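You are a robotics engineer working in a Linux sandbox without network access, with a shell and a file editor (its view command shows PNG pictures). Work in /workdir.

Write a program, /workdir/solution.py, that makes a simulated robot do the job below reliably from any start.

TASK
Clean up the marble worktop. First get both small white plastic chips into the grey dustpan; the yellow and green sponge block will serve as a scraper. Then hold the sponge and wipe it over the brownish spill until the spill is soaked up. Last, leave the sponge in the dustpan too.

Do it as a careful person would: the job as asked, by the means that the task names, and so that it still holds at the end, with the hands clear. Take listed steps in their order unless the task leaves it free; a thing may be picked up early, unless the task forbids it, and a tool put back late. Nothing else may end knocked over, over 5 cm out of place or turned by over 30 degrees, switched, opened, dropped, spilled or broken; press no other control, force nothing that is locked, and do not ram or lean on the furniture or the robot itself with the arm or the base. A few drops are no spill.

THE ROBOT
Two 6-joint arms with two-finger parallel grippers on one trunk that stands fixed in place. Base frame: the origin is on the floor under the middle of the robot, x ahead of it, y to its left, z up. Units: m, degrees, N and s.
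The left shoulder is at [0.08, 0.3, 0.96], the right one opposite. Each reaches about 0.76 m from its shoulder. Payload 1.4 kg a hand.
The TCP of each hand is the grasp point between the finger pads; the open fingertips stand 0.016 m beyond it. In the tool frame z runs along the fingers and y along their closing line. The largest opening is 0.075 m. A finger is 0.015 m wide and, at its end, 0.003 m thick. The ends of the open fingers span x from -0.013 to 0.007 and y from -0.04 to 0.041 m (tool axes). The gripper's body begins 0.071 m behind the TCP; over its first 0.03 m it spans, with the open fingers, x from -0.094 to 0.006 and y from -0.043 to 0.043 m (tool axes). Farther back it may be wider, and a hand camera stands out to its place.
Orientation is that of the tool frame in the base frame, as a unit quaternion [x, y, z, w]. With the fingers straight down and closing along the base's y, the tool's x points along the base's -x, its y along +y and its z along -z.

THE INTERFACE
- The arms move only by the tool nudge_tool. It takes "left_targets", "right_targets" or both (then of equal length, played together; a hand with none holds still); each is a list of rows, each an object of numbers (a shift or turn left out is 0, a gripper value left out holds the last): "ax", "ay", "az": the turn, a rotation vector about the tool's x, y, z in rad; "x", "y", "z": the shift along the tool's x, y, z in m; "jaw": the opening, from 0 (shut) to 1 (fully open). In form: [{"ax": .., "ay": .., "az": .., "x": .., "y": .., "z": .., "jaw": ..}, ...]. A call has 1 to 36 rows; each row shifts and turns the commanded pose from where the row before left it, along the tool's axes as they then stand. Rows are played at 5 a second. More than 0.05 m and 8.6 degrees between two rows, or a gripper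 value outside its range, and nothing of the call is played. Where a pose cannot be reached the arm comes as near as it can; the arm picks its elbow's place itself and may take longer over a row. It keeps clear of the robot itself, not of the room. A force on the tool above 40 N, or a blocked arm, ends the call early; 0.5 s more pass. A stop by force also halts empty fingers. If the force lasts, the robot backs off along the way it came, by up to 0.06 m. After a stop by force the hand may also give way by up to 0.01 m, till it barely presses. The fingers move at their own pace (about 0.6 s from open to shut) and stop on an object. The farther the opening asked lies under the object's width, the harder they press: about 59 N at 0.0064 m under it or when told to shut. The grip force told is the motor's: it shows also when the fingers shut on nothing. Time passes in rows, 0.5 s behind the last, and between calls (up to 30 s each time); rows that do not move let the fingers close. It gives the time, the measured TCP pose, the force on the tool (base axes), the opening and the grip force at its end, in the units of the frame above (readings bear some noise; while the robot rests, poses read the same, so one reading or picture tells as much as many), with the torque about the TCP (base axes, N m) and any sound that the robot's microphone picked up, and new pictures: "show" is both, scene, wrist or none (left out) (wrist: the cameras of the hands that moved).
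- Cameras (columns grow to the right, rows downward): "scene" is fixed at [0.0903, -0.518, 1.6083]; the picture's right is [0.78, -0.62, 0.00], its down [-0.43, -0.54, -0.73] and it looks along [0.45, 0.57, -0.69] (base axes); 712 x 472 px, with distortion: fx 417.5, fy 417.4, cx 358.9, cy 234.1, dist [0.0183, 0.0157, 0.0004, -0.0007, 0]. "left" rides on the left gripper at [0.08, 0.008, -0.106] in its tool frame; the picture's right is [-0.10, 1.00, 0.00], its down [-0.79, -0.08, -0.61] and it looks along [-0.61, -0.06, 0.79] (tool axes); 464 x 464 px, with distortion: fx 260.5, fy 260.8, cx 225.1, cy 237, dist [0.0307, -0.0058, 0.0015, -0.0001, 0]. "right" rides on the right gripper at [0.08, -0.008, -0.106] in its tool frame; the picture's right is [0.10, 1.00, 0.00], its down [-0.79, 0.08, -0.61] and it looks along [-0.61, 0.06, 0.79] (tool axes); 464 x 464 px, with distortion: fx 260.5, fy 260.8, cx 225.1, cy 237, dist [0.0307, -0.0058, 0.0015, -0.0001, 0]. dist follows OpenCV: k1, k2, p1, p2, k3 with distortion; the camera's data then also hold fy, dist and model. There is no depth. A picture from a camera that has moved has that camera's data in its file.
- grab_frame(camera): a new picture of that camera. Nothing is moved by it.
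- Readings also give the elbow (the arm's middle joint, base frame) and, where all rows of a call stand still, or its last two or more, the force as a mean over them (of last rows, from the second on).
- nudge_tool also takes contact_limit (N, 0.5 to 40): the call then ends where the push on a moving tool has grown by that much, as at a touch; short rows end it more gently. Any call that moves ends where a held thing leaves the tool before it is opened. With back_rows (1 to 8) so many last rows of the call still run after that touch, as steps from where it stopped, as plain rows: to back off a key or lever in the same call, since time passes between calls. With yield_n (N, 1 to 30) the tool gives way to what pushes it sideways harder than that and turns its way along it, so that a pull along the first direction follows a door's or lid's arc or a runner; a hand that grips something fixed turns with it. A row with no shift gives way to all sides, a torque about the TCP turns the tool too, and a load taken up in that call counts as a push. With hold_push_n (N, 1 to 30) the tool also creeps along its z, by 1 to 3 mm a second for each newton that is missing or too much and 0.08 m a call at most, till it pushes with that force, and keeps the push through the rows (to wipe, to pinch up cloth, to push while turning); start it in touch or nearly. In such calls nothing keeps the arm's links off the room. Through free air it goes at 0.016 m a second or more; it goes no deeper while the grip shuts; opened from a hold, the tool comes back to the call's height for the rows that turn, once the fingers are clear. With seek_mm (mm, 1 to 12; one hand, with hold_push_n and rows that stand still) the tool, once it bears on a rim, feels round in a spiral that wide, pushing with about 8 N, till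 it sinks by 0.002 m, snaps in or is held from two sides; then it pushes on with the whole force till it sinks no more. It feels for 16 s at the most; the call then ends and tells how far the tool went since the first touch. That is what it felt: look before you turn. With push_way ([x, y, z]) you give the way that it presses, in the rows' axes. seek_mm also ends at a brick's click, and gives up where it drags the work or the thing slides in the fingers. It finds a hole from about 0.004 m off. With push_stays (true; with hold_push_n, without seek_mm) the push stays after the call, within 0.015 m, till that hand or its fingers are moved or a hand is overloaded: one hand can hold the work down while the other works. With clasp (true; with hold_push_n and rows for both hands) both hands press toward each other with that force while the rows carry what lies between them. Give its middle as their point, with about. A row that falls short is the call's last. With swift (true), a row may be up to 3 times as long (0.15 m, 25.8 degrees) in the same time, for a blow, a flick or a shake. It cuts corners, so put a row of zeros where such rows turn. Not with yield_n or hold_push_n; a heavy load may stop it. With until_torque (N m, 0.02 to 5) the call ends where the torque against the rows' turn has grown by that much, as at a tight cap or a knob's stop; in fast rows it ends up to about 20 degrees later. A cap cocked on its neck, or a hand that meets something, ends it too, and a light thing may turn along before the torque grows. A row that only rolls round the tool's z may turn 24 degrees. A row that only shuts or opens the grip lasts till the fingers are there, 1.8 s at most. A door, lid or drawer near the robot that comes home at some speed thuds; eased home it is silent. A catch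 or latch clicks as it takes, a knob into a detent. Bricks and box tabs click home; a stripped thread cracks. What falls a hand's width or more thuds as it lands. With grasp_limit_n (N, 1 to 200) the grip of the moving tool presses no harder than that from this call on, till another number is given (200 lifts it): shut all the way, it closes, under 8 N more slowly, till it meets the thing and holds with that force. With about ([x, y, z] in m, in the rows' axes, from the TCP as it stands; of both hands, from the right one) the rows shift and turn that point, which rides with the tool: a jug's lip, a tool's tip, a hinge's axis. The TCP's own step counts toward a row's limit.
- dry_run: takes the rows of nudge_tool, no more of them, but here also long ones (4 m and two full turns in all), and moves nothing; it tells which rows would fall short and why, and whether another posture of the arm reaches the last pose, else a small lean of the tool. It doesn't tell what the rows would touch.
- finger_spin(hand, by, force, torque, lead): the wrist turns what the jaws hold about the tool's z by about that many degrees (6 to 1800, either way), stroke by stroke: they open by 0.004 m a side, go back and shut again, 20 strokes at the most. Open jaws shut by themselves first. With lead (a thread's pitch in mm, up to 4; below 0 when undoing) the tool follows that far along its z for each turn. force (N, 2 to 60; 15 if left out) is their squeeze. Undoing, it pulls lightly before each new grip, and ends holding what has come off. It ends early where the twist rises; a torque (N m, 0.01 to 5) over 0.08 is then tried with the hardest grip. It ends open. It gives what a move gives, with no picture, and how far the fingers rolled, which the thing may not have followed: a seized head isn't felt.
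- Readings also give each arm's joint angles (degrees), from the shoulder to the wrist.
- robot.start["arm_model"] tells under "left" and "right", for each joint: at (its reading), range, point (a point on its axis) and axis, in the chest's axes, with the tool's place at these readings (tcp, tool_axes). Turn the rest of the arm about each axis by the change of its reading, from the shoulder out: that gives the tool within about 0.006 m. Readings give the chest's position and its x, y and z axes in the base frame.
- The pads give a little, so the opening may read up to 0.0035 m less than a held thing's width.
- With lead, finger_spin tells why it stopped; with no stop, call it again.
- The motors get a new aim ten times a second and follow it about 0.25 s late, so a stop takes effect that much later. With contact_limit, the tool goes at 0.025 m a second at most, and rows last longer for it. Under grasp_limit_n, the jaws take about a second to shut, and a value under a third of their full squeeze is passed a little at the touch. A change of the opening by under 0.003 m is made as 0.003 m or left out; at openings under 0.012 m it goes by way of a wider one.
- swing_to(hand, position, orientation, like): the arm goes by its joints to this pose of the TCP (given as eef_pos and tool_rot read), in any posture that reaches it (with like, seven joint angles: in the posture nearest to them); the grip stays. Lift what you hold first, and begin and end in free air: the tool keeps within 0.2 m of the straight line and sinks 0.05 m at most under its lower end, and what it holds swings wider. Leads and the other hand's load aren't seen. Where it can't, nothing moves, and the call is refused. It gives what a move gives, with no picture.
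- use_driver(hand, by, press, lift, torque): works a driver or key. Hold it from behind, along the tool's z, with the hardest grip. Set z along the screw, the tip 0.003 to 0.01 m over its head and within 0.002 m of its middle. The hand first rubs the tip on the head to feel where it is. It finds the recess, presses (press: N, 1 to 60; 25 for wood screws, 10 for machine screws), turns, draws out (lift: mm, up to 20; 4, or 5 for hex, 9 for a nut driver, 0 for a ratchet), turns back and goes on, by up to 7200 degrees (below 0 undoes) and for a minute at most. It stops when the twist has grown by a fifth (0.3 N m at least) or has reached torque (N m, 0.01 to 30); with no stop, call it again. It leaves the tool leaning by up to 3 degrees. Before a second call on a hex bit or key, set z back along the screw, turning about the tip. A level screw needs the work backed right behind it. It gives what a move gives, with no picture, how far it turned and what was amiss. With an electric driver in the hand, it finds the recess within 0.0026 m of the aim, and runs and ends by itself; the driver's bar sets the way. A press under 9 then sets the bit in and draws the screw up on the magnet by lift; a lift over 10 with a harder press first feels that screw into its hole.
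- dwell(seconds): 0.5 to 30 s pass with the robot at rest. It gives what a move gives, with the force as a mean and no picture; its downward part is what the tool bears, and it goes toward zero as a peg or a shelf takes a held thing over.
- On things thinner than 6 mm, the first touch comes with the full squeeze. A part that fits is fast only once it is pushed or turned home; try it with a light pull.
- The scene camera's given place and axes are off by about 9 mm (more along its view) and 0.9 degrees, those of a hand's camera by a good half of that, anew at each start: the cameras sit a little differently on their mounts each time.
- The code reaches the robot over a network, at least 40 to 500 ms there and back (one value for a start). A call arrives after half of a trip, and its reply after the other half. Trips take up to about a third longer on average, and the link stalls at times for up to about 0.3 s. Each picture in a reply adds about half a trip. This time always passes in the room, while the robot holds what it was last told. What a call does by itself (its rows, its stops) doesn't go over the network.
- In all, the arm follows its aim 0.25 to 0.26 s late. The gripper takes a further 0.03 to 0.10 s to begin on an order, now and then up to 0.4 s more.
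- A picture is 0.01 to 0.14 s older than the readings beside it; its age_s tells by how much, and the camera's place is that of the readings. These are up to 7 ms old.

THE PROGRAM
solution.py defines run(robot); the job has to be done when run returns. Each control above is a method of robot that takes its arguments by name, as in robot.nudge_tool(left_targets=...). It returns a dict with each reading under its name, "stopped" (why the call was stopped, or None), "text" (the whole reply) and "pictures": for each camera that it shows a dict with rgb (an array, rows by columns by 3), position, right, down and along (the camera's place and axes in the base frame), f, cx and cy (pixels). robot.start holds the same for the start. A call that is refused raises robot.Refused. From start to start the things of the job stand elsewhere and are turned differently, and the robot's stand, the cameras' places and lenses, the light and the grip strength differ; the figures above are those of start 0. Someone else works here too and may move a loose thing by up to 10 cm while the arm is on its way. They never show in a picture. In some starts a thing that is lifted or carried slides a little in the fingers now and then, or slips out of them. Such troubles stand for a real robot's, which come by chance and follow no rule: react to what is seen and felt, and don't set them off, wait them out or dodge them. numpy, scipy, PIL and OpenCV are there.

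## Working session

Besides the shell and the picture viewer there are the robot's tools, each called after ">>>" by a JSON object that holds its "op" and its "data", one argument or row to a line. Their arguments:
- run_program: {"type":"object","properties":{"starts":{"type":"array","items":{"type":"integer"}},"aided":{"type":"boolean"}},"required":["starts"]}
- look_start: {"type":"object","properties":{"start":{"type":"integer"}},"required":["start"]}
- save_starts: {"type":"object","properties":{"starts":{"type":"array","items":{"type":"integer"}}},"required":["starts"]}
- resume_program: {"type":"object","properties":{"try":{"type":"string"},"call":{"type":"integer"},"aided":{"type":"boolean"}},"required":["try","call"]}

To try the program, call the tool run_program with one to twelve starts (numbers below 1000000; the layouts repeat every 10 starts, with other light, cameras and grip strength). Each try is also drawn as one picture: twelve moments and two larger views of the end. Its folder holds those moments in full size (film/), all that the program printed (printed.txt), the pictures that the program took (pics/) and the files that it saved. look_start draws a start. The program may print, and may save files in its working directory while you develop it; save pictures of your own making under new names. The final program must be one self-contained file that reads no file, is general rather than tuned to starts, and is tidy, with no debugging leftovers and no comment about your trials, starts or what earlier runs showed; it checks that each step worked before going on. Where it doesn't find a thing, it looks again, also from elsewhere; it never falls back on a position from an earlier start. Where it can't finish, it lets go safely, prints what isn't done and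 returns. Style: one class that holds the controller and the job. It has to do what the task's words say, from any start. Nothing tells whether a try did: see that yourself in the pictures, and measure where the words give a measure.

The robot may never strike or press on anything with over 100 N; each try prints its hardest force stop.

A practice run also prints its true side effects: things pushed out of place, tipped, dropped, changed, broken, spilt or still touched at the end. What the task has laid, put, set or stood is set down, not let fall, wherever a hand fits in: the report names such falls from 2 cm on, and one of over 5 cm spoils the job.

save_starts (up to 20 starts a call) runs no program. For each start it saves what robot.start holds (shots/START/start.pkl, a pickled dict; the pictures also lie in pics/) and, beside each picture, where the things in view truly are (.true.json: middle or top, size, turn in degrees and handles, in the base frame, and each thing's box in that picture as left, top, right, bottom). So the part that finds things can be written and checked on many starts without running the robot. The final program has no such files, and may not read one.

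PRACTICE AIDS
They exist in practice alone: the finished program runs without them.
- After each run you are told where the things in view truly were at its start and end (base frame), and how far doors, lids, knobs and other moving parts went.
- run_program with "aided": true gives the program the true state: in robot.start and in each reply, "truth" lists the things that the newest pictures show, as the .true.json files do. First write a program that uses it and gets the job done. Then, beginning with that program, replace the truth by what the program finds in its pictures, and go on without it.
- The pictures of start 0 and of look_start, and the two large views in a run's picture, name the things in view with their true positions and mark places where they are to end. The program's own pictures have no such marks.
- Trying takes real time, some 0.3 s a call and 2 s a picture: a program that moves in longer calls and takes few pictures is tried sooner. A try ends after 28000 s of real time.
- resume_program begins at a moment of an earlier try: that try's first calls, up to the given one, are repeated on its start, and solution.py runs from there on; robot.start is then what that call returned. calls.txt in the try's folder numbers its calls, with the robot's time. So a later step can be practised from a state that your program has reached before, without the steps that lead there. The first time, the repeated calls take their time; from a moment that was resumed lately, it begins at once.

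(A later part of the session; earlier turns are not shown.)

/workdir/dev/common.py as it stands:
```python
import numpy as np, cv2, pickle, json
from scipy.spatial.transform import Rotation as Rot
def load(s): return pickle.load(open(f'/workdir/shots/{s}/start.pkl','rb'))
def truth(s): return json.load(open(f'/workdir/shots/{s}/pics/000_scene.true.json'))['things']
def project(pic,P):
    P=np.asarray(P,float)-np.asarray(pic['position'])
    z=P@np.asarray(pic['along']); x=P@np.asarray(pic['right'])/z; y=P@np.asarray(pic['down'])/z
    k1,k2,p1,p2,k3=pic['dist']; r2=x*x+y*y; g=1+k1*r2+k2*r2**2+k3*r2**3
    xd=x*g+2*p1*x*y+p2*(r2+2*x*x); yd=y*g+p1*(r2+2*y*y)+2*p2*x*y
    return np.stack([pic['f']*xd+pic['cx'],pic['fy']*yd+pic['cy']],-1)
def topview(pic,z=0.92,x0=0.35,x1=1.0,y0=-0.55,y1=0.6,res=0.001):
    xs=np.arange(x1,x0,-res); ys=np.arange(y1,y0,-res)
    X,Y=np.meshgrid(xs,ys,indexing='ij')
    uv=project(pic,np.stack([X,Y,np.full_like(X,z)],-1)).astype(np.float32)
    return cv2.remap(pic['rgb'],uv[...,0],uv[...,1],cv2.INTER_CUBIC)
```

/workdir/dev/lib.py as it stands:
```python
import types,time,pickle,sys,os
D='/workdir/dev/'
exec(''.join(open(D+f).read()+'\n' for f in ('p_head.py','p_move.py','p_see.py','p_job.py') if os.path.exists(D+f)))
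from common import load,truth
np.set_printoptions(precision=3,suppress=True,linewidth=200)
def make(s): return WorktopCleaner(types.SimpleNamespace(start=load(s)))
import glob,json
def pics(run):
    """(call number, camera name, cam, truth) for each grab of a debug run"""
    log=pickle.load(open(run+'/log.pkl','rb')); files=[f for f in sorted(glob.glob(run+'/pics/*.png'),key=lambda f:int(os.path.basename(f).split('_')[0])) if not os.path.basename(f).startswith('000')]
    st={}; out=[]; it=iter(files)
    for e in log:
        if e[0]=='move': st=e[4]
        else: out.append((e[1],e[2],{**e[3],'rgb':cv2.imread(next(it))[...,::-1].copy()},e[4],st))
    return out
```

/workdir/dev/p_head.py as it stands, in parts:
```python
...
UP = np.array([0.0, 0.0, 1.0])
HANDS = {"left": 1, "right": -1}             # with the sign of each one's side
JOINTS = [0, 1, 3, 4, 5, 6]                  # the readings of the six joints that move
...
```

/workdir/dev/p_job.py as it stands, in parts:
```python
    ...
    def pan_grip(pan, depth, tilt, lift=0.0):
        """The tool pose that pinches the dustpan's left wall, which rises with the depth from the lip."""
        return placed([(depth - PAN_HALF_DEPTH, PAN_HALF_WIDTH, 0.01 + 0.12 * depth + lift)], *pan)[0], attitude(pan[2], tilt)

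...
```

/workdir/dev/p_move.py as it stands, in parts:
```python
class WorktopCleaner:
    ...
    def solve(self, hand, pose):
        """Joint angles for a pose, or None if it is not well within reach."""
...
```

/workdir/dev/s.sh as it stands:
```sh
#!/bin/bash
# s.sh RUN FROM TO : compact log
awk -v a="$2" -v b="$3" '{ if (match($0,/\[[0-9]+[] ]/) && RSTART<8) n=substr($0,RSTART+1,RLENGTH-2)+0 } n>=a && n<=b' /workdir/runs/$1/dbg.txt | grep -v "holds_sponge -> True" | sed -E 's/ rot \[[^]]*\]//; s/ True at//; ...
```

```bash
cd /workdir/dev && cat > t18.py <<'E'
from lib import *
j=make(9); m=j.robot.start['arm_model']['left']; print(np.array(m['range'])[JOINTS].tolist())
pan=np.array([.504,-.039,39])
for grip in ((.13,36),(.115,38),(.11,44)):
  for hand in HANDS:
    p,R=j.pan_grip(pan,*grip)
    out=[]
    for q in (p,p+.03*UP,p+.06*UP,p-.04*R[:,2],p-.07*R[:,2]):
        s=j.solve(hand,(q,R)); out.append(None if s is None else np.degrees(s).round().astype(int)[2:].tolist())
    print(grip,hand,out)
E
python3 t18.py; ./s.sh 013_start6 51 128 | grep -v corner | cut -c1-120
```

```text
[[-148.0, 173.0], [-88.0, 118.0], [2.0, 175.0], [-88.0, 88.0], [2.0, 178.0], [-118.0, 118.0]]
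(0.13, 36) left [[69, 69, 125, 75], [61, 76, 125, 75], None, [60, 79, 126, 79], None]
(0.13, 36) right [[69, 40, 93, 5], [61, 47, 93, 5], [51, 55, 93, 5], [71, 44, 93, 5], [71, 48, 94, 5]]
(0.115, 38) left [[70, 69, 127, 78], [62, 77, 127, 78], None, [62, 79, 128, 82], None]
(0.115, 38) right [[79, 33, 94, 5], [72, 40, 94, 5], [64, 47, 94, 5], [81, 38, 94, 5], [81, 42, 94, 5]]
(0.11, 44) left [[73, 68, 134, 81], [66, 75, 134, 81], None, [65, 79, 134, 86], None]
(0.11, 44) right [[90, 22, 94, 4], [85, 28, 94, 4], [78, 35, 94, 4], [93, 26, 95, 5], [95, 29, 95, 5]]
 [51] l [0.5 0.447 0.97] err [-1. -1. 0.] F [7.7, 2.6, 1.9] w 0.039
 T sponge [0.511, 0.444, 0.963] 0.983
 [53] l [0.501 0.448 0.958] err [0. 0. 5.] F [4.0, 0.6, 2.5] w 0.039
 [54] l [0.5 0.448 0.956] err [-1. -0. 2.] F [-1.0, -0.5, 0.7] w 0.039
 [55] l [0.501 0.448 0.943] err [0. -0. 3.] F [-6.4, -2.4, -0.3] w 0.0391
 [55 71s] let_go left
 [56] jaws -> 0.075 
 [57] l [0.501 0.447 0.979] err [-1. -1. -16.] F [-4.2, -2.1, -4.4] w 0.075
 [58] l [0.502 0.45 0.996] err [1. 1. 1.] F [-0.6, -1.2, -2.7] w 0.075
 T sponge [0.512, 0.446, 0.936] 0.952
 [59] sight_sponge -> {at=[0.512 0.45 0.92], yaw=10.53, lean=[0.025 0.038], standing=False, whole=True, misfit=0.001635,
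[59 74s] move_pan 
 [60] l [0.502 0.449 1.03] err [-0. -0. 5.] F [-0.2, -0.7, -2.4] w 0.075
 [61] l [0.169 0.529 1.027] err [3. 3. 2.] F [1.3, 0.3, -0.7] w 0.075
 [62] find_pan -> [0.569 -0.011 -0.75] 0.79 
 [62] handover_spot -> [0.483 -0.11 -15.] 
 [63] l [0.551 0.115 1.009] err [1. 4. 4.] F [-9.5, 5.5, -5.6] w 0.075
 [64] l [0.55 0.112 0.995] err [-0. 1. -7.] F [6.5, -2.1, 3.6] w 0.075
 [65] find_pan -> [0.569 -0.011 -0.75] 0.79 
 [65 86s] lift_pan_along left (0.13, 36) ([0.569 -0.011 -0.75], [0.537 0.025 9.111], [0.521 0.007 18.972], [0.51 -0.007 
 [67] l [0.588 0.109 0.963] err [-2. -2. 9.] F [-7.5, 3.3, -1.9] w 0.075
 [69] l [0.593 0.11 0.954] err [2. -1. 1.] F [-12.8, 4.3, -4.3] w 0.075
 T dustpa [0.628, -0.01, 0.952] 180.0 0 [0.92, 0.984] C=[0.567 -0.01 0.952]
 [71] l [0.591 0.111 0.939] err [0. -0. -7.] F [5.6, -3.2, 2.2] w 0.075
 [72] jaws -> 0.0027 
 T dustpa [0.613, -0.001, 0.966] 176.0 5 [0.919, 1.014] C=[0.552 0.003 0.966]
 [74] l [0.584 0.119 0.966] err [-7. 8. -10.] F [-10.2, 3.8, -7.8] w 0.0027
 T dustpa [0.622, -0.005, 0.981] 177.0 4 [0.939, 1.023] C=[0.561 -0.002 0.981]
 [76] l [0.592 0.114 0.977] err [1. 3. 1.] F [-6.6, 2.6, -5.4] w 0.0027
 T dustpa [0.552, 0.022, 0.964] -154.0 6 [0.92, 1.007] C=[0.497 -0.005 0.964]
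 [78] l [0.465 0.108 0.96] err [-3. -2. -16.] F [2.6, -1.4, -3.4] w 0.0027
 T dustpa [0.534, 0.077, 0.986] -133.0 5 [0.938, 1.033] C=[0.492 0.032 0.986]
 [80] l [0.42 0.125 0.976] err [-2. -1. 1.] F [1.8, -0.7, -2.9] w 0.0027
 T dustpa [0.536, 0.077, 0.973] -133.0 5 [0.925, 1.022] C=[0.494 0.032 0.973]
 [82] l [0.422 0.126 0.962] err [-0. -1. 2.] F [-0.8, 0.9, -3.9] w 0.0027
 T dustpa [0.541, 0.074, 0.965] -133.0 4 [0.92, 1.01] C=[0.499 0.029 0.965]
 [84] l [0.427 0.122 0.951] err [5. -3. 5.] F [0.2, -1.1, -0.4] w 0.0027
 [85] jaws -> 0.0745 
 T dustpa [0.542, 0.076, 0.952] -133.0 0 [0.92, 0.984] C=[0.5 0.031 0.952]
 [87] l [0.4 0.091 1.026] err [-1. -1. 8.] F [-4.5, 5.8, -3.6] w 0.0745
 [88] l [0.166 0.526 1.029] err [-0. -0. 4.] F [1.0, 1.8, 2.6] w 0.0745
 [89] find_pan -> [0.497 0.029 47.056] 0.53 
 [89] handover_spot -> [0.483 -0.11 -15.] 
 [90] r [0.389 0.096 1.008] err [-4. -1. 3.] F [-7.6, -8.4, -6.0] w 0.075
 [91] r [0.393 0.099 1.007] err [-0. 2. 5.] F [3.4, 4.1, 3.2] w 0.075
 [92] find_pan -> [0.497 0.029 47.056] 0.54 
 [92 120s] lift_pan_along right (0.13, 36) ([0.497 0.029 47.056], [0.502 0.039 55.244], [0.506 0.041 63.433], [0.514 0.0
 [94] r [0.418 0.124 0.947] err [-3. -2. -6.] F [-5.3, -5.3, -2.2] w 0.075
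 [96] r [0.422 0.129 0.955] err [1. 3. 1.] F [3.1, 3.4, 1.9] w 0.075
 [98] r [0.421 0.127 0.936] err [-0. -0. -9.] F [3.3, 5.0, 1.8] w 0.075
 [99] jaws -> 0.0027 
 T dustpa [0.535, 0.081, 0.98] -131.0 2 [0.94, 1.019] C=[0.495 0.035 0.98]
 [101] r [0.416 0.123 0.969] err [-5. -4. -7.] F [-6.1, -7.7, -5.9] w 0.0027
 T dustpa [0.537, 0.085, 0.984] -131.0 1 [0.948, 1.019] C=[0.497 0.039 0.984]
 [103] r [0.418 0.127 0.973] err [-3. 0. -3.] F [4.6, 4.4, 0.0] w 0.0027
 T dustpa [0.528, 0.113, 0.982] -107.0 1 [0.947, 1.017] C=[0.51 0.054 0.982]
 [105] r [0.403 0.101 0.966] err [-2. 2. -9.] F [5.6, 8.5, 0.7] w 0.0027
 T dustpa [0.534, 0.109, 1.005] -91.0 2 [0.966, 1.043] C=[0.533 0.048 1.005]
 [107] r [0.415 0.061 0.984] err [-2. -4. 9.] F [-1.1, 0.0, -1.4] w 0.0027
 T dustpa [0.537, 0.113, 0.985] -90.0 2 [0.948, 1.022] C=[0.537 0.052 0.985]
 [109] r [0.418 0.065 0.966] err [1. -1. 5.] F [-1.7, -1.1, -2.0] w 0.0027
 T dustpa [0.538, 0.114, 0.965] -90.0 2 [0.928, 1.002] C=[0.538 0.053 0.965]
 [111] r [0.42 0.066 0.946] err [1. 1. 0.] F [-0.6, -0.1, 0.0] w 0.0027
 [112] jaws -> 0.075 
 T dustpa [0.539, 0.114, 0.952] -90.0 0 [0.92, 0.984] C=[0.539 0.053 0.952]
 [114] r [0.427 0.03 1.009] err [2. 1. -8.] F [-1.8, 0.2, -2.2] w 0.075
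 [115] r [0.426 0.029 1.04] err [-1. -1. 15.] F [1.8, 1.1, 1.8] w 0.075
 [116] r [0.169 -0.526 1.027] err [4. 0. 2.] F [3.9, -3.1, 3.2] w 0.075
 [117] find_pan -> [0.539 0.05 90.25] 0.68 
 [117] handover_spot -> [0.483 -0.11 -15.] 
[118] chips_in -> ([0.465 -0.247 0.92], [0.66 -0.289 0.92]) 
[119] handover_spot -> [0.493 -0.1 -15.] 
[119 148s] place_sponge left 0.4928 -0.1 -15
 [119 148s] take_sponge left (42, 45)
 [120] l [0.496 0.449 1.027] err [-3. 1. 2.] F [-8.1, -2.3, -4.4] w 0.0745
 [121] l [0.504 0.449 1.006] err [4. 1. 6.] F [-1.5, -0.5, 1.1] w 0.0745
 [122] l [0.5 0.448 0.995] err [0. -0. 0.] F [3.0, 2.6, 2.6] w 0.0745
 [123] sight_sponge -> {at=[0.513 0.448 0.92], yaw=10.2, lean=[0.004 0.001], standing=False, whole=True, misfit=0.001667
 [124] l [0.499 0.446 0.971] err [-1. -0. -0.] F [0.6, 0.7, 1.0] w 0.0745
 [125] sight_sponge -> {at=[0.512 0.448 0.92], yaw=9.555, lean=[0.002 0.004], standing=False, whole=True, misfit=0.00291
 [126] l [0.501 0.445 0.944] err [0. -0. 2.] F [0.4, -0.2, 2.0] w 0.0745
 [127] jaws -> 0.0391 
 [128] l [0.501 0.445 0.967] err [-2. -1. -12.] F [-3.3, -1.4, -2.7] w 0.0364
 T sponge [0.512, 0.444, 0.956] 0.975
```

```bash
cd /workdir/dev && grep -E "scrape_once|lift_pan_along|!!|chips_in|wipe |find_pan|spill_in" ../runs/013_start6/dbg.txt | sed -E 's/  +/ /g' | cut -c1-130 | tail -32; n=$(grep -m1 "scrape_once" ../runs/013_start6/dbg.txt | sed -E 's/\[([0-9]+).*/\1/'); ./s.sh 013_start6 $((n+4)) $((n+85)) | grep -vE "\] l |T sponge|holds_sp|jaws|T dustpa" | cut -c1-110
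```

```text
[165] chips_in -> ([ 0.467 -0.251 0.92 ], [ 0.662 -0.292 0.92 ]) 
[165 215s] scrape_once
 [190] find_pan -> [ 0.54 0.046 90.25 ] 0.68 
 [190] chips_in -> ([ 0.661 -0.293 0.92 ], [ 0.483 -0.226 0.92 ]) 
[190 253s] scrape_once
 [227] find_pan -> [ 0.54 0.046 90.25 ] 0.66 
 [227] chips_in -> ([0.528 0.018 0.92 ], [ 0.661 -0.293 0.92 ]) 
[227 305s] scrape_once
 [269] find_pan -> [ 0.54 0.048 90.25 ] 0.68 
 [269] chips_in -> ([0.527 0.018 0.92 ], [0.562 0.022 0.92 ]) 
 [306] find_pan -> [ 0.54 0.049 90.25 ] 0.69 
 [309] find_pan -> [ 0.539 0.048 91.5 ] 0.68 
 [309 424s] lift_pan_along right (0.13, 36) ([ 0.54 0.049 90.25 ], [ 0.529 0.041 81.15 ], [ 0.516 0.041 72.05 ], [ 0.508 0.041 62.
 !! 319 stopped in row 4 (right hand): the held thing left the tool; the commanded pose is now the measured one ["right joints all
 [325] find_pan -> [ 0.541 0.052 90.7 ] 0.69 
 [328] find_pan -> [ 0.54 0.052 91.45 ] 0.70 
 [328 453s] lift_pan_along right (0.13, 36) ([ 0.541 0.052 90.7 ], [ 0.53 0.041 81.555], [ 0.517 0.041 72.41 ], [ 0.508 0.041 63.2
 [352] find_pan -> [ 0.514 0.004 37.58 ] 0.58 
 [355] find_pan -> [ 0.514 0.004 37.83 ] 0.57 
 [355 486s] lift_pan_along left (0.13, 36) ([ 0.514 0.004 37.58 ], [ 0.512 -0.007 27.997], [ 0.524 0.009 18.415], [0.539 0.025 8.8
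 !! 361 stopped in row 4 (left hand): the held thing left the tool; the commanded pose is now the measured one ["left joints allow
 !! 364 None ['left hand out of reach, approached as far as the arm can: row 4 (row 4: joint 4 at its end (1 is at the shoulder); 
 [367] find_pan -> [ 0.502 0.012 35.08 ] 0.56 
 [370] find_pan -> [ 0.502 0.012 35.33 ] 0.57 
 [370 506s] lift_pan_along left (0.13, 36) ([ 0.502 0.012 35.08 ], [ 0.514 -0.005 26.122], [ 0.525 0.011 17.165], [0.54 0.027 8.20
 [392] find_pan -> [ 0.563 -0.015 -4.25 ] 0.76 
[393] chips_in -> ([ 0.528 -0.033 0.92 ], [0.523 0.003 0.92 ]) 
[394] spill_in -> <(940, 3)> 
[405 545s] wipe <(1635, 3)>
[421] spill_in -> [] 
[421 578s] wipe <(695, 3)>
[436] spill_in -> [] 
 [170] r [0.41 -0.294 0.984] err [2. -1. 3.] F [4.2, -0.6, 0.9] w 0.0367
 [171] r [0.406 -0.293 0.981] err [-2. 1. 2.] F [2.6, -1.4, 2.9] w 0.0367
 [174] r [0.406 -0.294 0.958] err [-2. -1. 2.] F [1.5, 0.9, 2.2] w 0.0367
 [175] r press [0.407 -0.294 0.939] F [-0.8, -0.7, 3.1] w 0.0367
 [177] r [0.415 -0.283 0.932] err [-10. -11. -7.] F [-6.0, -2.6, 1.6] w 0.0367
 [179] r False at [0.428 -0.269 0.934] err [-35. -39. 2.] F [-12.7, -6.8, 8.4] w 0.0301
 T corner [0.479, -0.218, 0.928] -13.0 0 [0.92, 0.936]
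 [181] r False at [0.45 -0.242 0.958] err [31. 39. -22.] F [1.0, 1.9, -1.4] w 0.0304
 [186 249s] lookout right <(12, 3)>
 [187] r [0.455 -0.242 0.983] err [3. 0. 1.] F [-0.1, -0.4, -2.7] w 0.0303
 [188] r [0.5 -0.445 0.986] err [-3. 2. 5.] F [-2.1, 1.2, -0.3] w 0.0303
 T corner [0.479, -0.218, 0.928] -12.0 0 [0.92, 0.936]
 [190] find_pan -> [0.54 0.046 90.25] 0.68 
 [190] chips_in -> ([0.661 -0.293 0.92], [0.483 -0.226 0.92]) 
[190 253s] scrape_once
 [190 253s] hold_pan
 [195] r [0.44 -0.28 0.98] err [7. -1. -2.] F [3.7, -0.4, 1.3] w 0.0303
 [196] r [0.432 -0.278 0.979] err [-1. 0. -0.] F [6.2, 2.0, 1.6] w 0.0303
 [199] r [0.43 -0.279 0.959] err [-3. -1. 3.] F [1.1, 0.0, 3.8] w 0.0303
 [200] r press [0.432 -0.279 0.943] F [-0.4, 0.5, 3.8] w 0.0304
 [202] r [0.443 -0.267 0.941] err [-3. -13. -2.] F [-6.5, -4.0, 1.7] w 0.0304
 T corner [0.498, -0.195, 0.928] -22.0 0 [0.92, 0.936]
 [204] r [0.475 -0.216 0.939] err [4. -3. -2.] F [-7.2, -7.1, 4.7] w 0.0306
 T corner [0.519, -0.154, 0.928] -9.0 0 [0.92, 0.936]
 [206] r [0.499 -0.18 0.938] err [-0. -0. -1.] F [-4.9, -3.9, 5.5] w 0.0307
 T corner [0.53, -0.103, 0.928] 19.0 0 [0.92, 0.936]
 [208] r [0.528 -0.137 0.937] err [4. 12. -1.] F [-8.0, -4.3, 4.1] w 0.0306
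 T corner [0.551, -0.059, 0.929] 0.0 7 [0.92, 0.938]
 [210] r [0.569 -0.089 0.935] err [3. -0. -2.] F [-7.3, -6.3, 4.9] w 0.0307
 [212] r [0.57 -0.095 0.935] err [0. 14. 0.] F [-5.0, -1.9, 6.2] w 0.0306
 T corner [0.546, 0.006, 0.933] -2.0 1 [0.924, 0.941]
 [214] r [0.561 -0.023 0.941] err [13. -19. 6.] F [-7.3, -10.0, 4.7] w 0.0307
 T corner [0.533, 0.015, 0.932] 0.0 1 [0.924, 0.941]
 [216] r False at [0.547 -0.021 0.951] err [-16. 16. -29.] F [-6.2, -3.5, -0.3] w 0.0304
 [221 298s] lookout right <(12, 3)>
 [222] r [0.539 -0.024 0.962] err [-8. -3. -20.] F [-6.2, -4.7, -2.9] w 0.0304
 [223] r [0.546 -0.02 0.969] err [-1. 1. -12.] F [-2.8, -1.2, -2.0] w 0.0303
 [224] r [0.549 -0.021 0.982] err [2. -0. 0.] F [10.3, 7.7, 2.9] w 0.0303
 [225] r [0.506 -0.445 0.983] err [3. 2. 1.] F [6.9, -1.4, 3.0] w 0.0303
 T corner [0.528, 0.017, 0.932] -2.0 1 [0.924, 0.941]
 [227] find_pan -> [0.54 0.046 90.25] 0.66 
 [227] chips_in -> ([0.528 0.018 0.92], [0.661 -0.293 0.92]) 
[227 305s] scrape_once
 [227 305s] hold_pan
 [232] r [0.637 -0.371 0.992] err [-3. -2. 10.] F [4.9, -0.3, 1.9] w 0.0303
 [233] r [0.64 -0.369 0.981] err [-1. -1. 1.] F [1.8, -0.6, 1.4] w 0.0303
 [236] r [0.64 -0.368 0.951] err [0. 0. -4.] F [1.8, -0.1, 2.0] w 0.0303
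 [238] r [0.64 -0.368 0.951] err [-0. 0. -4.] F [9.2, -2.6, 1.6] w 0.0303
 [240] r [0.64 -0.368 0.951] err [-0. 1. -4.] F [-3.1, 0.8, -2.4] w 0.0303
 [241] r press [0.644 -0.368 0.942] F [4.4, -1.8, 4.3] w 0.0304
 [243] r [0.642 -0.349 0.942] err [5. -7. -1.] F [0.1, -2.0, 1.1] w 0.0304
 T corner [0.648, -0.253, 0.928] -135.0 0 [0.92, 0.936]
 [245] r [0.639 -0.298 0.939] err [6. -4. -3.] F [5.7, -3.3, 6.4] w 0.0304
 T corner [0.617, -0.203, 0.928] -125.0 0 [0.92, 0.936]
 [247] r [0.614 -0.247 0.937] err [9. -1. -2.] F [4.5, -3.4, 3.8] w 0.0304
 T corner [0.568, -0.146, 0.928] -135.0 0 [0.92, 0.936]
 T corner [0.529, 0.017, 0.932] -2.0 1 [0.924, 0.941]
 [249] r [0.562 -0.191 0.939] err [-4. 6. 2.] F [4.8, -1.1, 3.4] w 0.0304
 T corner [0.554, -0.112, 0.928] -146.0 0 [0.92, 0.936]
```

```bash
cd /workdir/dev && ./s.sh 013_start6 250 262 | grep -vE "\] l |T sponge|holds_sp|jaws" | cut -c1-110; echo; ./s.sh 013_start6 310 324 | cut -c1-130;  ./s.sh 013_start6 358 366 | cut -c1-130; python3 - <<'E'
import pickle
for e in pickle.load(open('/workdir/runs/013_start6/log.pkl','rb')):
    if e[0]=='move' and e[1] in (319,361): print(e[4]['text'][:900]); break
E
```

```text
 [251] r [0.538 -0.154 0.939] err [-2. -0. 1.] F [5.5, -1.5, 4.6] w 0.0304
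 T corner [0.565, -0.071, 0.928] -159.0 1 [0.92, 0.936]
 [253] r [0.565 -0.1 0.936] err [-11. -7. -4.] F [-7.8, -7.2, 5.0] w 0.0307
 T corner [0.573, -0.061, 0.929] -159.0 8 [0.92, 0.938]
 [255] r [0.576 -0.096 0.935] err [-3. 15. -0.] F [-7.8, -3.4, 6.1] w 0.0307
 T corner [0.574, 0.011, 0.932] -162.0 0 [0.924, 0.941]
 [257] r [0.575 -0.019 0.941] err [17. -12. 6.] F [-4.6, -7.0, 5.4] w 0.0307
 T corner [0.565, 0.021, 0.932] -156.0 1 [0.924, 0.941]
 [259] r False at [0.563 -0.018 0.951] err [-14. 16. -29.] F [-10.2, -6.1, -0.9] w 0.0304

 [311] r [0.417 0.071 0.958] err [-1. 2. 4.] F [2.0, 0.1, 3.0] w 0.0748
 [313] r [0.418 0.069 0.945] err [-1. 1. -0.] F [-0.6, -1.1, 1.1] w 0.0748
 [314] jaws -> 0.0027 
 T corner [0.554, 0.017, 0.941] -153.0 3 [0.932, 0.95]
 T dustpa [0.529, 0.11, 0.957] -89.0 3 [0.915, 1.0] C=[0.53 0.049 0.957]
 T corner [0.518, 0.012, 0.942] 1.0 3 [0.933, 0.951]
 [316] r [0.41 0.062 0.957] err [-9. -6. -19.] F [7.1, 4.7, 0.8] w 0.0027
 T corner [0.56, 0.022, 0.952] -153.0 2 [0.944, 0.96]
 T dustpa [0.535, 0.115, 0.97] -88.0 1 [0.935, 1.005] C=[0.537 0.054 0.97]
 T corner [0.524, 0.017, 0.952] 1.0 2 [0.944, 0.961]
 [318] r [0.415 0.067 0.965] err [-3. -2. -11.] F [-6.1, -4.4, -5.3] w 0.0027
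 !! 319 stopped in row 4 (right hand): the held thing left the tool; the commanded pose is now the measured one ["right joints all
 T corner [0.562, 0.026, 0.932] -155.0 1 [0.924, 0.941]
 T dustpa [0.54, 0.119, 0.952] -90.0 0 [0.92, 0.984] C=[0.54 0.057 0.952]
 T corner [0.527, 0.022, 0.932] 4.0 1 [0.924, 0.941]
 [320] r False at [0.422 0.082 0.992] err [14. -32. 16.] F [-3.9, -3.4, -1.9] w 0.0
 [321] jaws -> 0.075 
 [323] r [0.417 0.041 1.047] err [1. 0. -9.] F [-0.5, 0.2, -2.7] w 0.075
 [324] r [0.172 -0.53 1.025] err [6. -4. 0.] F [1.3, 1.3, -1.3] w 0.075
 [359] l [0.455 0.113 0.946] err [-0. -0. 0.] F [0.1, 0.0, 2.4] w 0.075
 [360] jaws -> 0.0027 
 !! 361 stopped in row 4 (left hand): the held thing left the tool; the commanded pose is now the measured one ["left joints allow
 T corner [0.487, -0.023, 0.932] 150.0 1 [0.924, 0.941]
 T dustpa [0.549, 0.049, 0.952] -144.0 0 [0.92, 0.984] C=[0.499 0.013 0.952]
 T corner [0.462, 0.003, 0.933] -50.0 1 [0.924, 0.941]
 [362] l False at [0.449 0.117 0.969] err [-6. 3. -6.] F [-0.5, -0.3, 0.4] w 0.0
 [363] jaws -> 0.0742 
 !! 364 None ['left hand out of reach, approached as far as the arm can: row 4 (row 4: joint 4 at its end (1 is at the shoulder); 
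 [365] l [0.422 0.095 1.032] err [4. 4. -5.] F [-3.4, 5.0, -4.4] w 0.0742
 [366] l [0.167 0.527 1.029] err [1. 1. 4.] F [3.3, 2.4, 4.1] w 0.0742
time: 433.9
left_eef_pos: [0.1681, 0.5295, 1.0422]
left_tool_rot: [-0.526, 0.832, 0.091, 0.154]
left_wrist_force: [0.0, -0.4, -0.1]
left_wrist_torque: [0.01, -0.01, -0.01]
left_width: 0.075
left_grip_force: 0.1
left_joint angles: [-65.3, -11.8, 0.0, 100.8, 70.4, 89.0, -0.6]
left_elbow: [0.0459, 0.269, 1.218]
right_eef_pos: [0.4223, 0.0823, 0.9929]
right_tool_rot: [-0.644, 0.688, 0.201, 0.265]
right_wrist_force: [-3.9, -3.4, -1.9]
right_wrist_torque: [0.02, 0.01, -0.07]
right_width: 0.0
right_grip_force: 42.3
right_joint angles: [42.2, 37.0, 0.0, 57.3, 53.4, 67.2, -37.4]
right_elbow: [0.1919, -0.1801, 1.1709]
right joints allow a turn about the tool's z of: [160.0, -80.0]
chest position: [0.0, -0.0001, 0.9601]
chest axes: [[1.0, 0.0, 0.0], [0.0, 1.0, 0.0], [0.0, 0.0, 1.0]]
stopped in row 4 (right hand): the held thing left the tool; the commanded pose is now the measured one
```

```bash
cd /workdir/dev && grep -E "scrape_once|take_sponge|move_pan|wipe |lookout" ../runs/013_start7/dbg.txt | sed -E 's/  +/ /g' | cut -c1-40 | tr '\n' ';'; echo; for r in 7 9; do n=$(grep -m1 "scrape_once" ../runs/013_start$r/dbg.txt | sed -E 's/\[([0-9]+).*/\1/'); ./s.sh 013_start$r $((n+7)) $((n+75)) | awk '/press|T corner/{p=1} /lookout/{p=0} p' | grep -vE "\] l |T sponge|holds_sp|jaws|find_pan|hold_pan" | sed -E 's/ \[0.92[0-9]*, 0.9[0-9]*\]//' | cut -c1-90; done
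```

```text
 [37 56s] take_sponge left (36, 42, 30, ;[58 93s] move_pan ; [116 189s] take_sponge left (42, 45);[150 252s] take_sponge right (42, 45);[161 275s] lookout right <(12, 3)>;[166 281s] scrape_once; [200 345s] lookout right <(12, 3)>;[206 353s] scrape_once; [242 417s] lookout right <(12, 3)>; [260 448s] take_sponge left (36, 42, 30;[284 491s] move_pan ;[341 584s] take_sponge left (36, 42, 45);[351 605s] wipe <(1596, 3)>;[362 633s] lookout left <(739, 3)>;[366 638s] wipe <(739, 3)>;[378 666s] lookout left <(739, 3)>;
 [178] r press [0.421 -0.304 0.945] F [-0.7, 0.1, 3.7] w 0.032
 [180] r [0.427 -0.293 0.941] err [-5. -13. -5.] F [-6.1, -3.5, 4.3] w 0.0323
 T corner [0.485, -0.215, 0.928] -47.0 0
 [182] r [0.467 -0.238 0.94] err [7. -6. -1.] F [-7.2, -6.3, 3.8] w 0.0323
 T corner [0.504, -0.167, 0.928] -36.0 0
 [184] r [0.491 -0.193 0.94] err [-0. -0. 0.] F [-4.4, -4.7, 5.6] w 0.0323
 T corner [0.516, -0.114, 0.928] -9.0 0
 [186] r [0.52 -0.144 0.942] err [5. 9. 2.] F [-3.5, -3.4, 3.5] w 0.0323
 T corner [0.543, -0.06, 0.931] -47.0 10
 [188] r [0.556 -0.102 0.941] err [-5. -6. -2.] F [-9.3, -7.7, 5.2] w 0.0323
 T corner [0.546, -0.052, 0.932] -66.0 10
 [190] r [0.561 -0.1 0.941] err [-2. 16. 1.] F [1.0, -0.3, 8.4] w 0.0323
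 T corner [0.543, 0.011, 0.932] -21.0 0
 [192] r [0.563 -0.02 0.946] err [16. -10. 5.] F [-4.9, -8.0, 4.1] w 0.0323
 T corner [0.541, 0.017, 0.932] -13.0 1
 [194] r False at [0.55 -0.017 0.954] err [-15. 17. -27.] F [-7.9, -6.4, -1.1] w 0.032
 T corner [0.541, 0.018, 0.932] -13.0 1
 [206] chips_in -> ([0.532 -0.326 0.92], [0.542 0.022 0.92]) 
[206 353s] scrape_once
 [211] r [0.512 -0.399 0.98] err [-2. -2. -3.] F [3.7, -0.1, -1.9] w 0.032
 [212] r [0.514 -0.398 0.983] err [-0. -1. 2.] F [-6.0, 2.4, -3.1] w 0.032
 T dustpa [0.548, 0.1, 0.952] -94.0 0 C=[0.544 0.039 0.952]
 [215] r [0.516 -0.396 0.968] err [1. 1. 12.] F [-1.0, -0.6, 2.1] w 0.032
 [217] r [0.514 -0.396 0.957] err [-0. 1. 0.] F [0.9, 0.5, 1.6] w 0.032
 [218] r press [0.517 -0.396 0.947] F [-0.1, 0.3, 4.5] w 0.032
 [220] r [0.521 -0.379 0.946] err [7. -11. -1.] F [6.3, -3.3, 3.8] w 0.032
 T corner [0.53, -0.271, 0.928] -89.0 0
 [222] r [0.519 -0.311 0.944] err [5. -0. -1.] F [0.7, -2.3, 2.6] w 0.0323
 T corner [0.525, -0.213, 0.928] -84.0 0
 [224] r [0.514 -0.251 0.943] err [-2. 2. -1.] F [-4.7, -4.1, 3.5] w 0.0323
 T corner [0.528, -0.165, 0.928] -81.0 0
 [226] r [0.52 -0.2 0.942] err [2. -3. -2.] F [-3.6, -3.5, 5.1] w 0.0323
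 T corner [0.525, -0.12, 0.928] -76.0 0
 [228] r [0.519 -0.155 0.941] err [2. -0. -0.] F [-4.1, -5.8, 5.5] w 0.0323
 T corner [0.541, 0.019, 0.932] -13.0 1
 T dustpa [0.548, 0.102, 0.952] -94.0 0 C=[0.544 0.041 0.952]
 T corner [0.532, -0.077, 0.928] -4.0 2
 [230] r [0.551 -0.1 0.941] err [-10. -2. -1.] F [-9.5, -8.1, 4.7] w 0.0323
 T corner [0.532, -0.077, 0.928] -4.0 1
 [232] r [0.556 -0.104 0.94] err [-8. 14. -1.] F [-3.1, -1.4, 10.4] w 0.0323
 T corner [0.541, 0.036, 0.932] 51.0 1
 T corner [0.559, 0.02, 0.932] 48.0 1
 [234] r [0.564 -0.018 0.947] err [16. -6. 7.] F [-5.0, -7.3, 5.3] w 0.0323
 T corner [0.558, 0.025, 0.932] 41.0 1
 [236] r False at [0.549 -0.018 0.956] err [-16. 15. -24.] F [-7.3, -3.2, 0.0] w 0.032
 [162] r press [0.614 -0.354 0.938] F [2.9, -0.4, 3.2] w 0.037
 [164] r [0.615 -0.338 0.936] err [7. -12. -2.] F [-2.9, -1.8, 1.8] w 0.037
 T corner [0.612, -0.246, 0.928] -35.0 0
 [166] r [0.626 -0.299 0.931] err [10. -8. -5.] F [-6.7, -2.5, 4.2] w 0.037
 T corner [0.568, -0.193, 0.928] -150.0 0
 T corner [0.554, -0.217, 0.928] 13.0 0
 [168] r [0.581 -0.249 0.933] err [10. 10. 2.] F [9.5, -2.2, 6.6] w 0.0373
 T corner [0.529, -0.162, 0.928] -155.0 0
 T corner [0.491, -0.179, 0.928] 17.0 0
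 [170] r [0.499 -0.213 0.936] err [-9. 5. 3.] F [6.1, -0.6, 4.2] w 0.037
 T corner [0.54, -0.128, 0.929] -159.0 8
 T corner [0.504, -0.137, 0.928] -4.0 0
 [172] r [0.527 -0.168 0.934] err [-12. -6. -3.] F [-7.7, -4.4, 3.9] w 0.0373
 T corner [0.541, -0.128, 0.929] -161.0 8
 T corner [0.506, -0.135, 0.928] -2.0 0
 [174] r [0.537 -0.169 0.933] err [-6. 12. -0.] F [-9.4, -1.7, 3.6] w 0.037
 T corner [0.537, -0.05, 0.932] -168.0 1
 T dustpa [0.535, 0.058, 0.952] -103.0 0 C=[0.521 -0.002 0.952]
 T corner [0.484, -0.089, 0.932] 122.0 10
 [176] r [0.538 -0.082 0.939] err [16. -11. 5.] F [-4.0, -6.1, 3.8] w 0.0373
 T corner [0.53, -0.042, 0.932] -161.0 1
 T corner [0.478, -0.093, 0.931] 112.0 9
 [178] r False at [0.526 -0.084 0.947] err [-15. 12. -29.] F [-5.8, -2.6, -1.4] w 0.037
 T corner [0.529, -0.042, 0.932] -160.0 1
 T corner [0.474, -0.094, 0.931] 107.0 9
 [187] chips_in -> ([0.532 -0.045 0.92], [0.481 -0.116 0.92]) 
[187 256s] scrape_once
 [192] r [0.438 -0.183 0.981] err [2. -1. 3.] F [6.7, 2.4, 2.2] w 0.037
 [193] r [0.436 -0.182 0.978] err [-1. 0. 2.] F [2.9, 0.6, 0.9] w 0.037
 T corner [0.53, -0.042, 0.932] -160.0 1
 T corner [0.474, -0.095, 0.931] 107.0 9
 [196] r [0.434 -0.183 0.954] err [-2. -1. 2.] F [0.4, -0.4, 1.1] w 0.037
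 [197] r press [0.437 -0.181 0.939] F [-1.1, 0.8, 3.3] w 0.037
 [199] r [0.462 -0.164 0.936] err [1. -6. -3.] F [-5.7, -3.2, 3.2] w 0.037
 [201] r [0.484 -0.142 0.934] err [3. -3. -2.] F [-8.1, -5.2, 5.4] w 0.0373
 T corner [0.475, -0.095, 0.931] 107.0 9
 [203] r [0.485 -0.147 0.934] err [4. 12. -0.] F [4.0, 2.9, 6.7] w 0.037
 T corner [0.53, -0.037, 0.932] -167.0 1
 T corner [0.486, -0.031, 0.933] 101.0 1
 [205] r [0.492 -0.072 0.938] err [8. -19. 4.] F [-3.5, -7.0, 5.4] w 0.0373
 T corner [0.527, -0.031, 0.932] -174.0 1
 T corner [0.486, -0.027, 0.933] 99.0 1
 [207] r False at [0.485 -0.072 0.945] err [-6. 15. -30.] F [1.5, 1.1, 1.0] w 0.037
 T corner [0.527, -0.03, 0.932] -174.0 1
 [217] chips_in -> ([0.488 -0.03 0.92], [0.529 -0.035 0.92]) 
[217] handover_spot -> [0.469 -0.125 -15.] 
[217 299s] place_sponge right 0.469 -0.125 -15
 [218] r [0.456 -0.121 0.981] err [-2. 1. 3.] F [-5.7, -5.7, -2.9] w 0.037
 [219] r [0.457 -0.12 0.976] err [-0. 2. 5.] F [-1.5, -2.1, 0.3] w 0.037
 [221] r [0.457 -0.121 0.953] err [-1. 0. -1.] F [2.2, 2.1, 2.4] w 0.037
 [222] r [0.459 -0.122 0.943] err [1. -0. 3.] F [1.1, 1.5, 3.3] w 0.037
 [222 305s] let_go right
 [224] r [0.458 -0.124 0.983] err [0. -1. -12.] F [0.0, -1.1, -2.3] w 0.0749
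 [225] sight_sponge -> {at=[0.469 -0.127 0.92], yaw=-14.95, lean=[0.019 -0.006], standing=
[226] r [0.457 -0.124 1.029] err [-0. -0. 4.] F [-1.4, -1.5, -2.9] w 0.0749
[227] r [0.166 -0.53 1.029] err [0. -4. 4.] F [1.8, -3.1, 2.5] w 0.0749
[227 314s] place_sponge left 0.509 0.45 10
 [227 314s] take_sponge left (36, 42, 30, 22)
```

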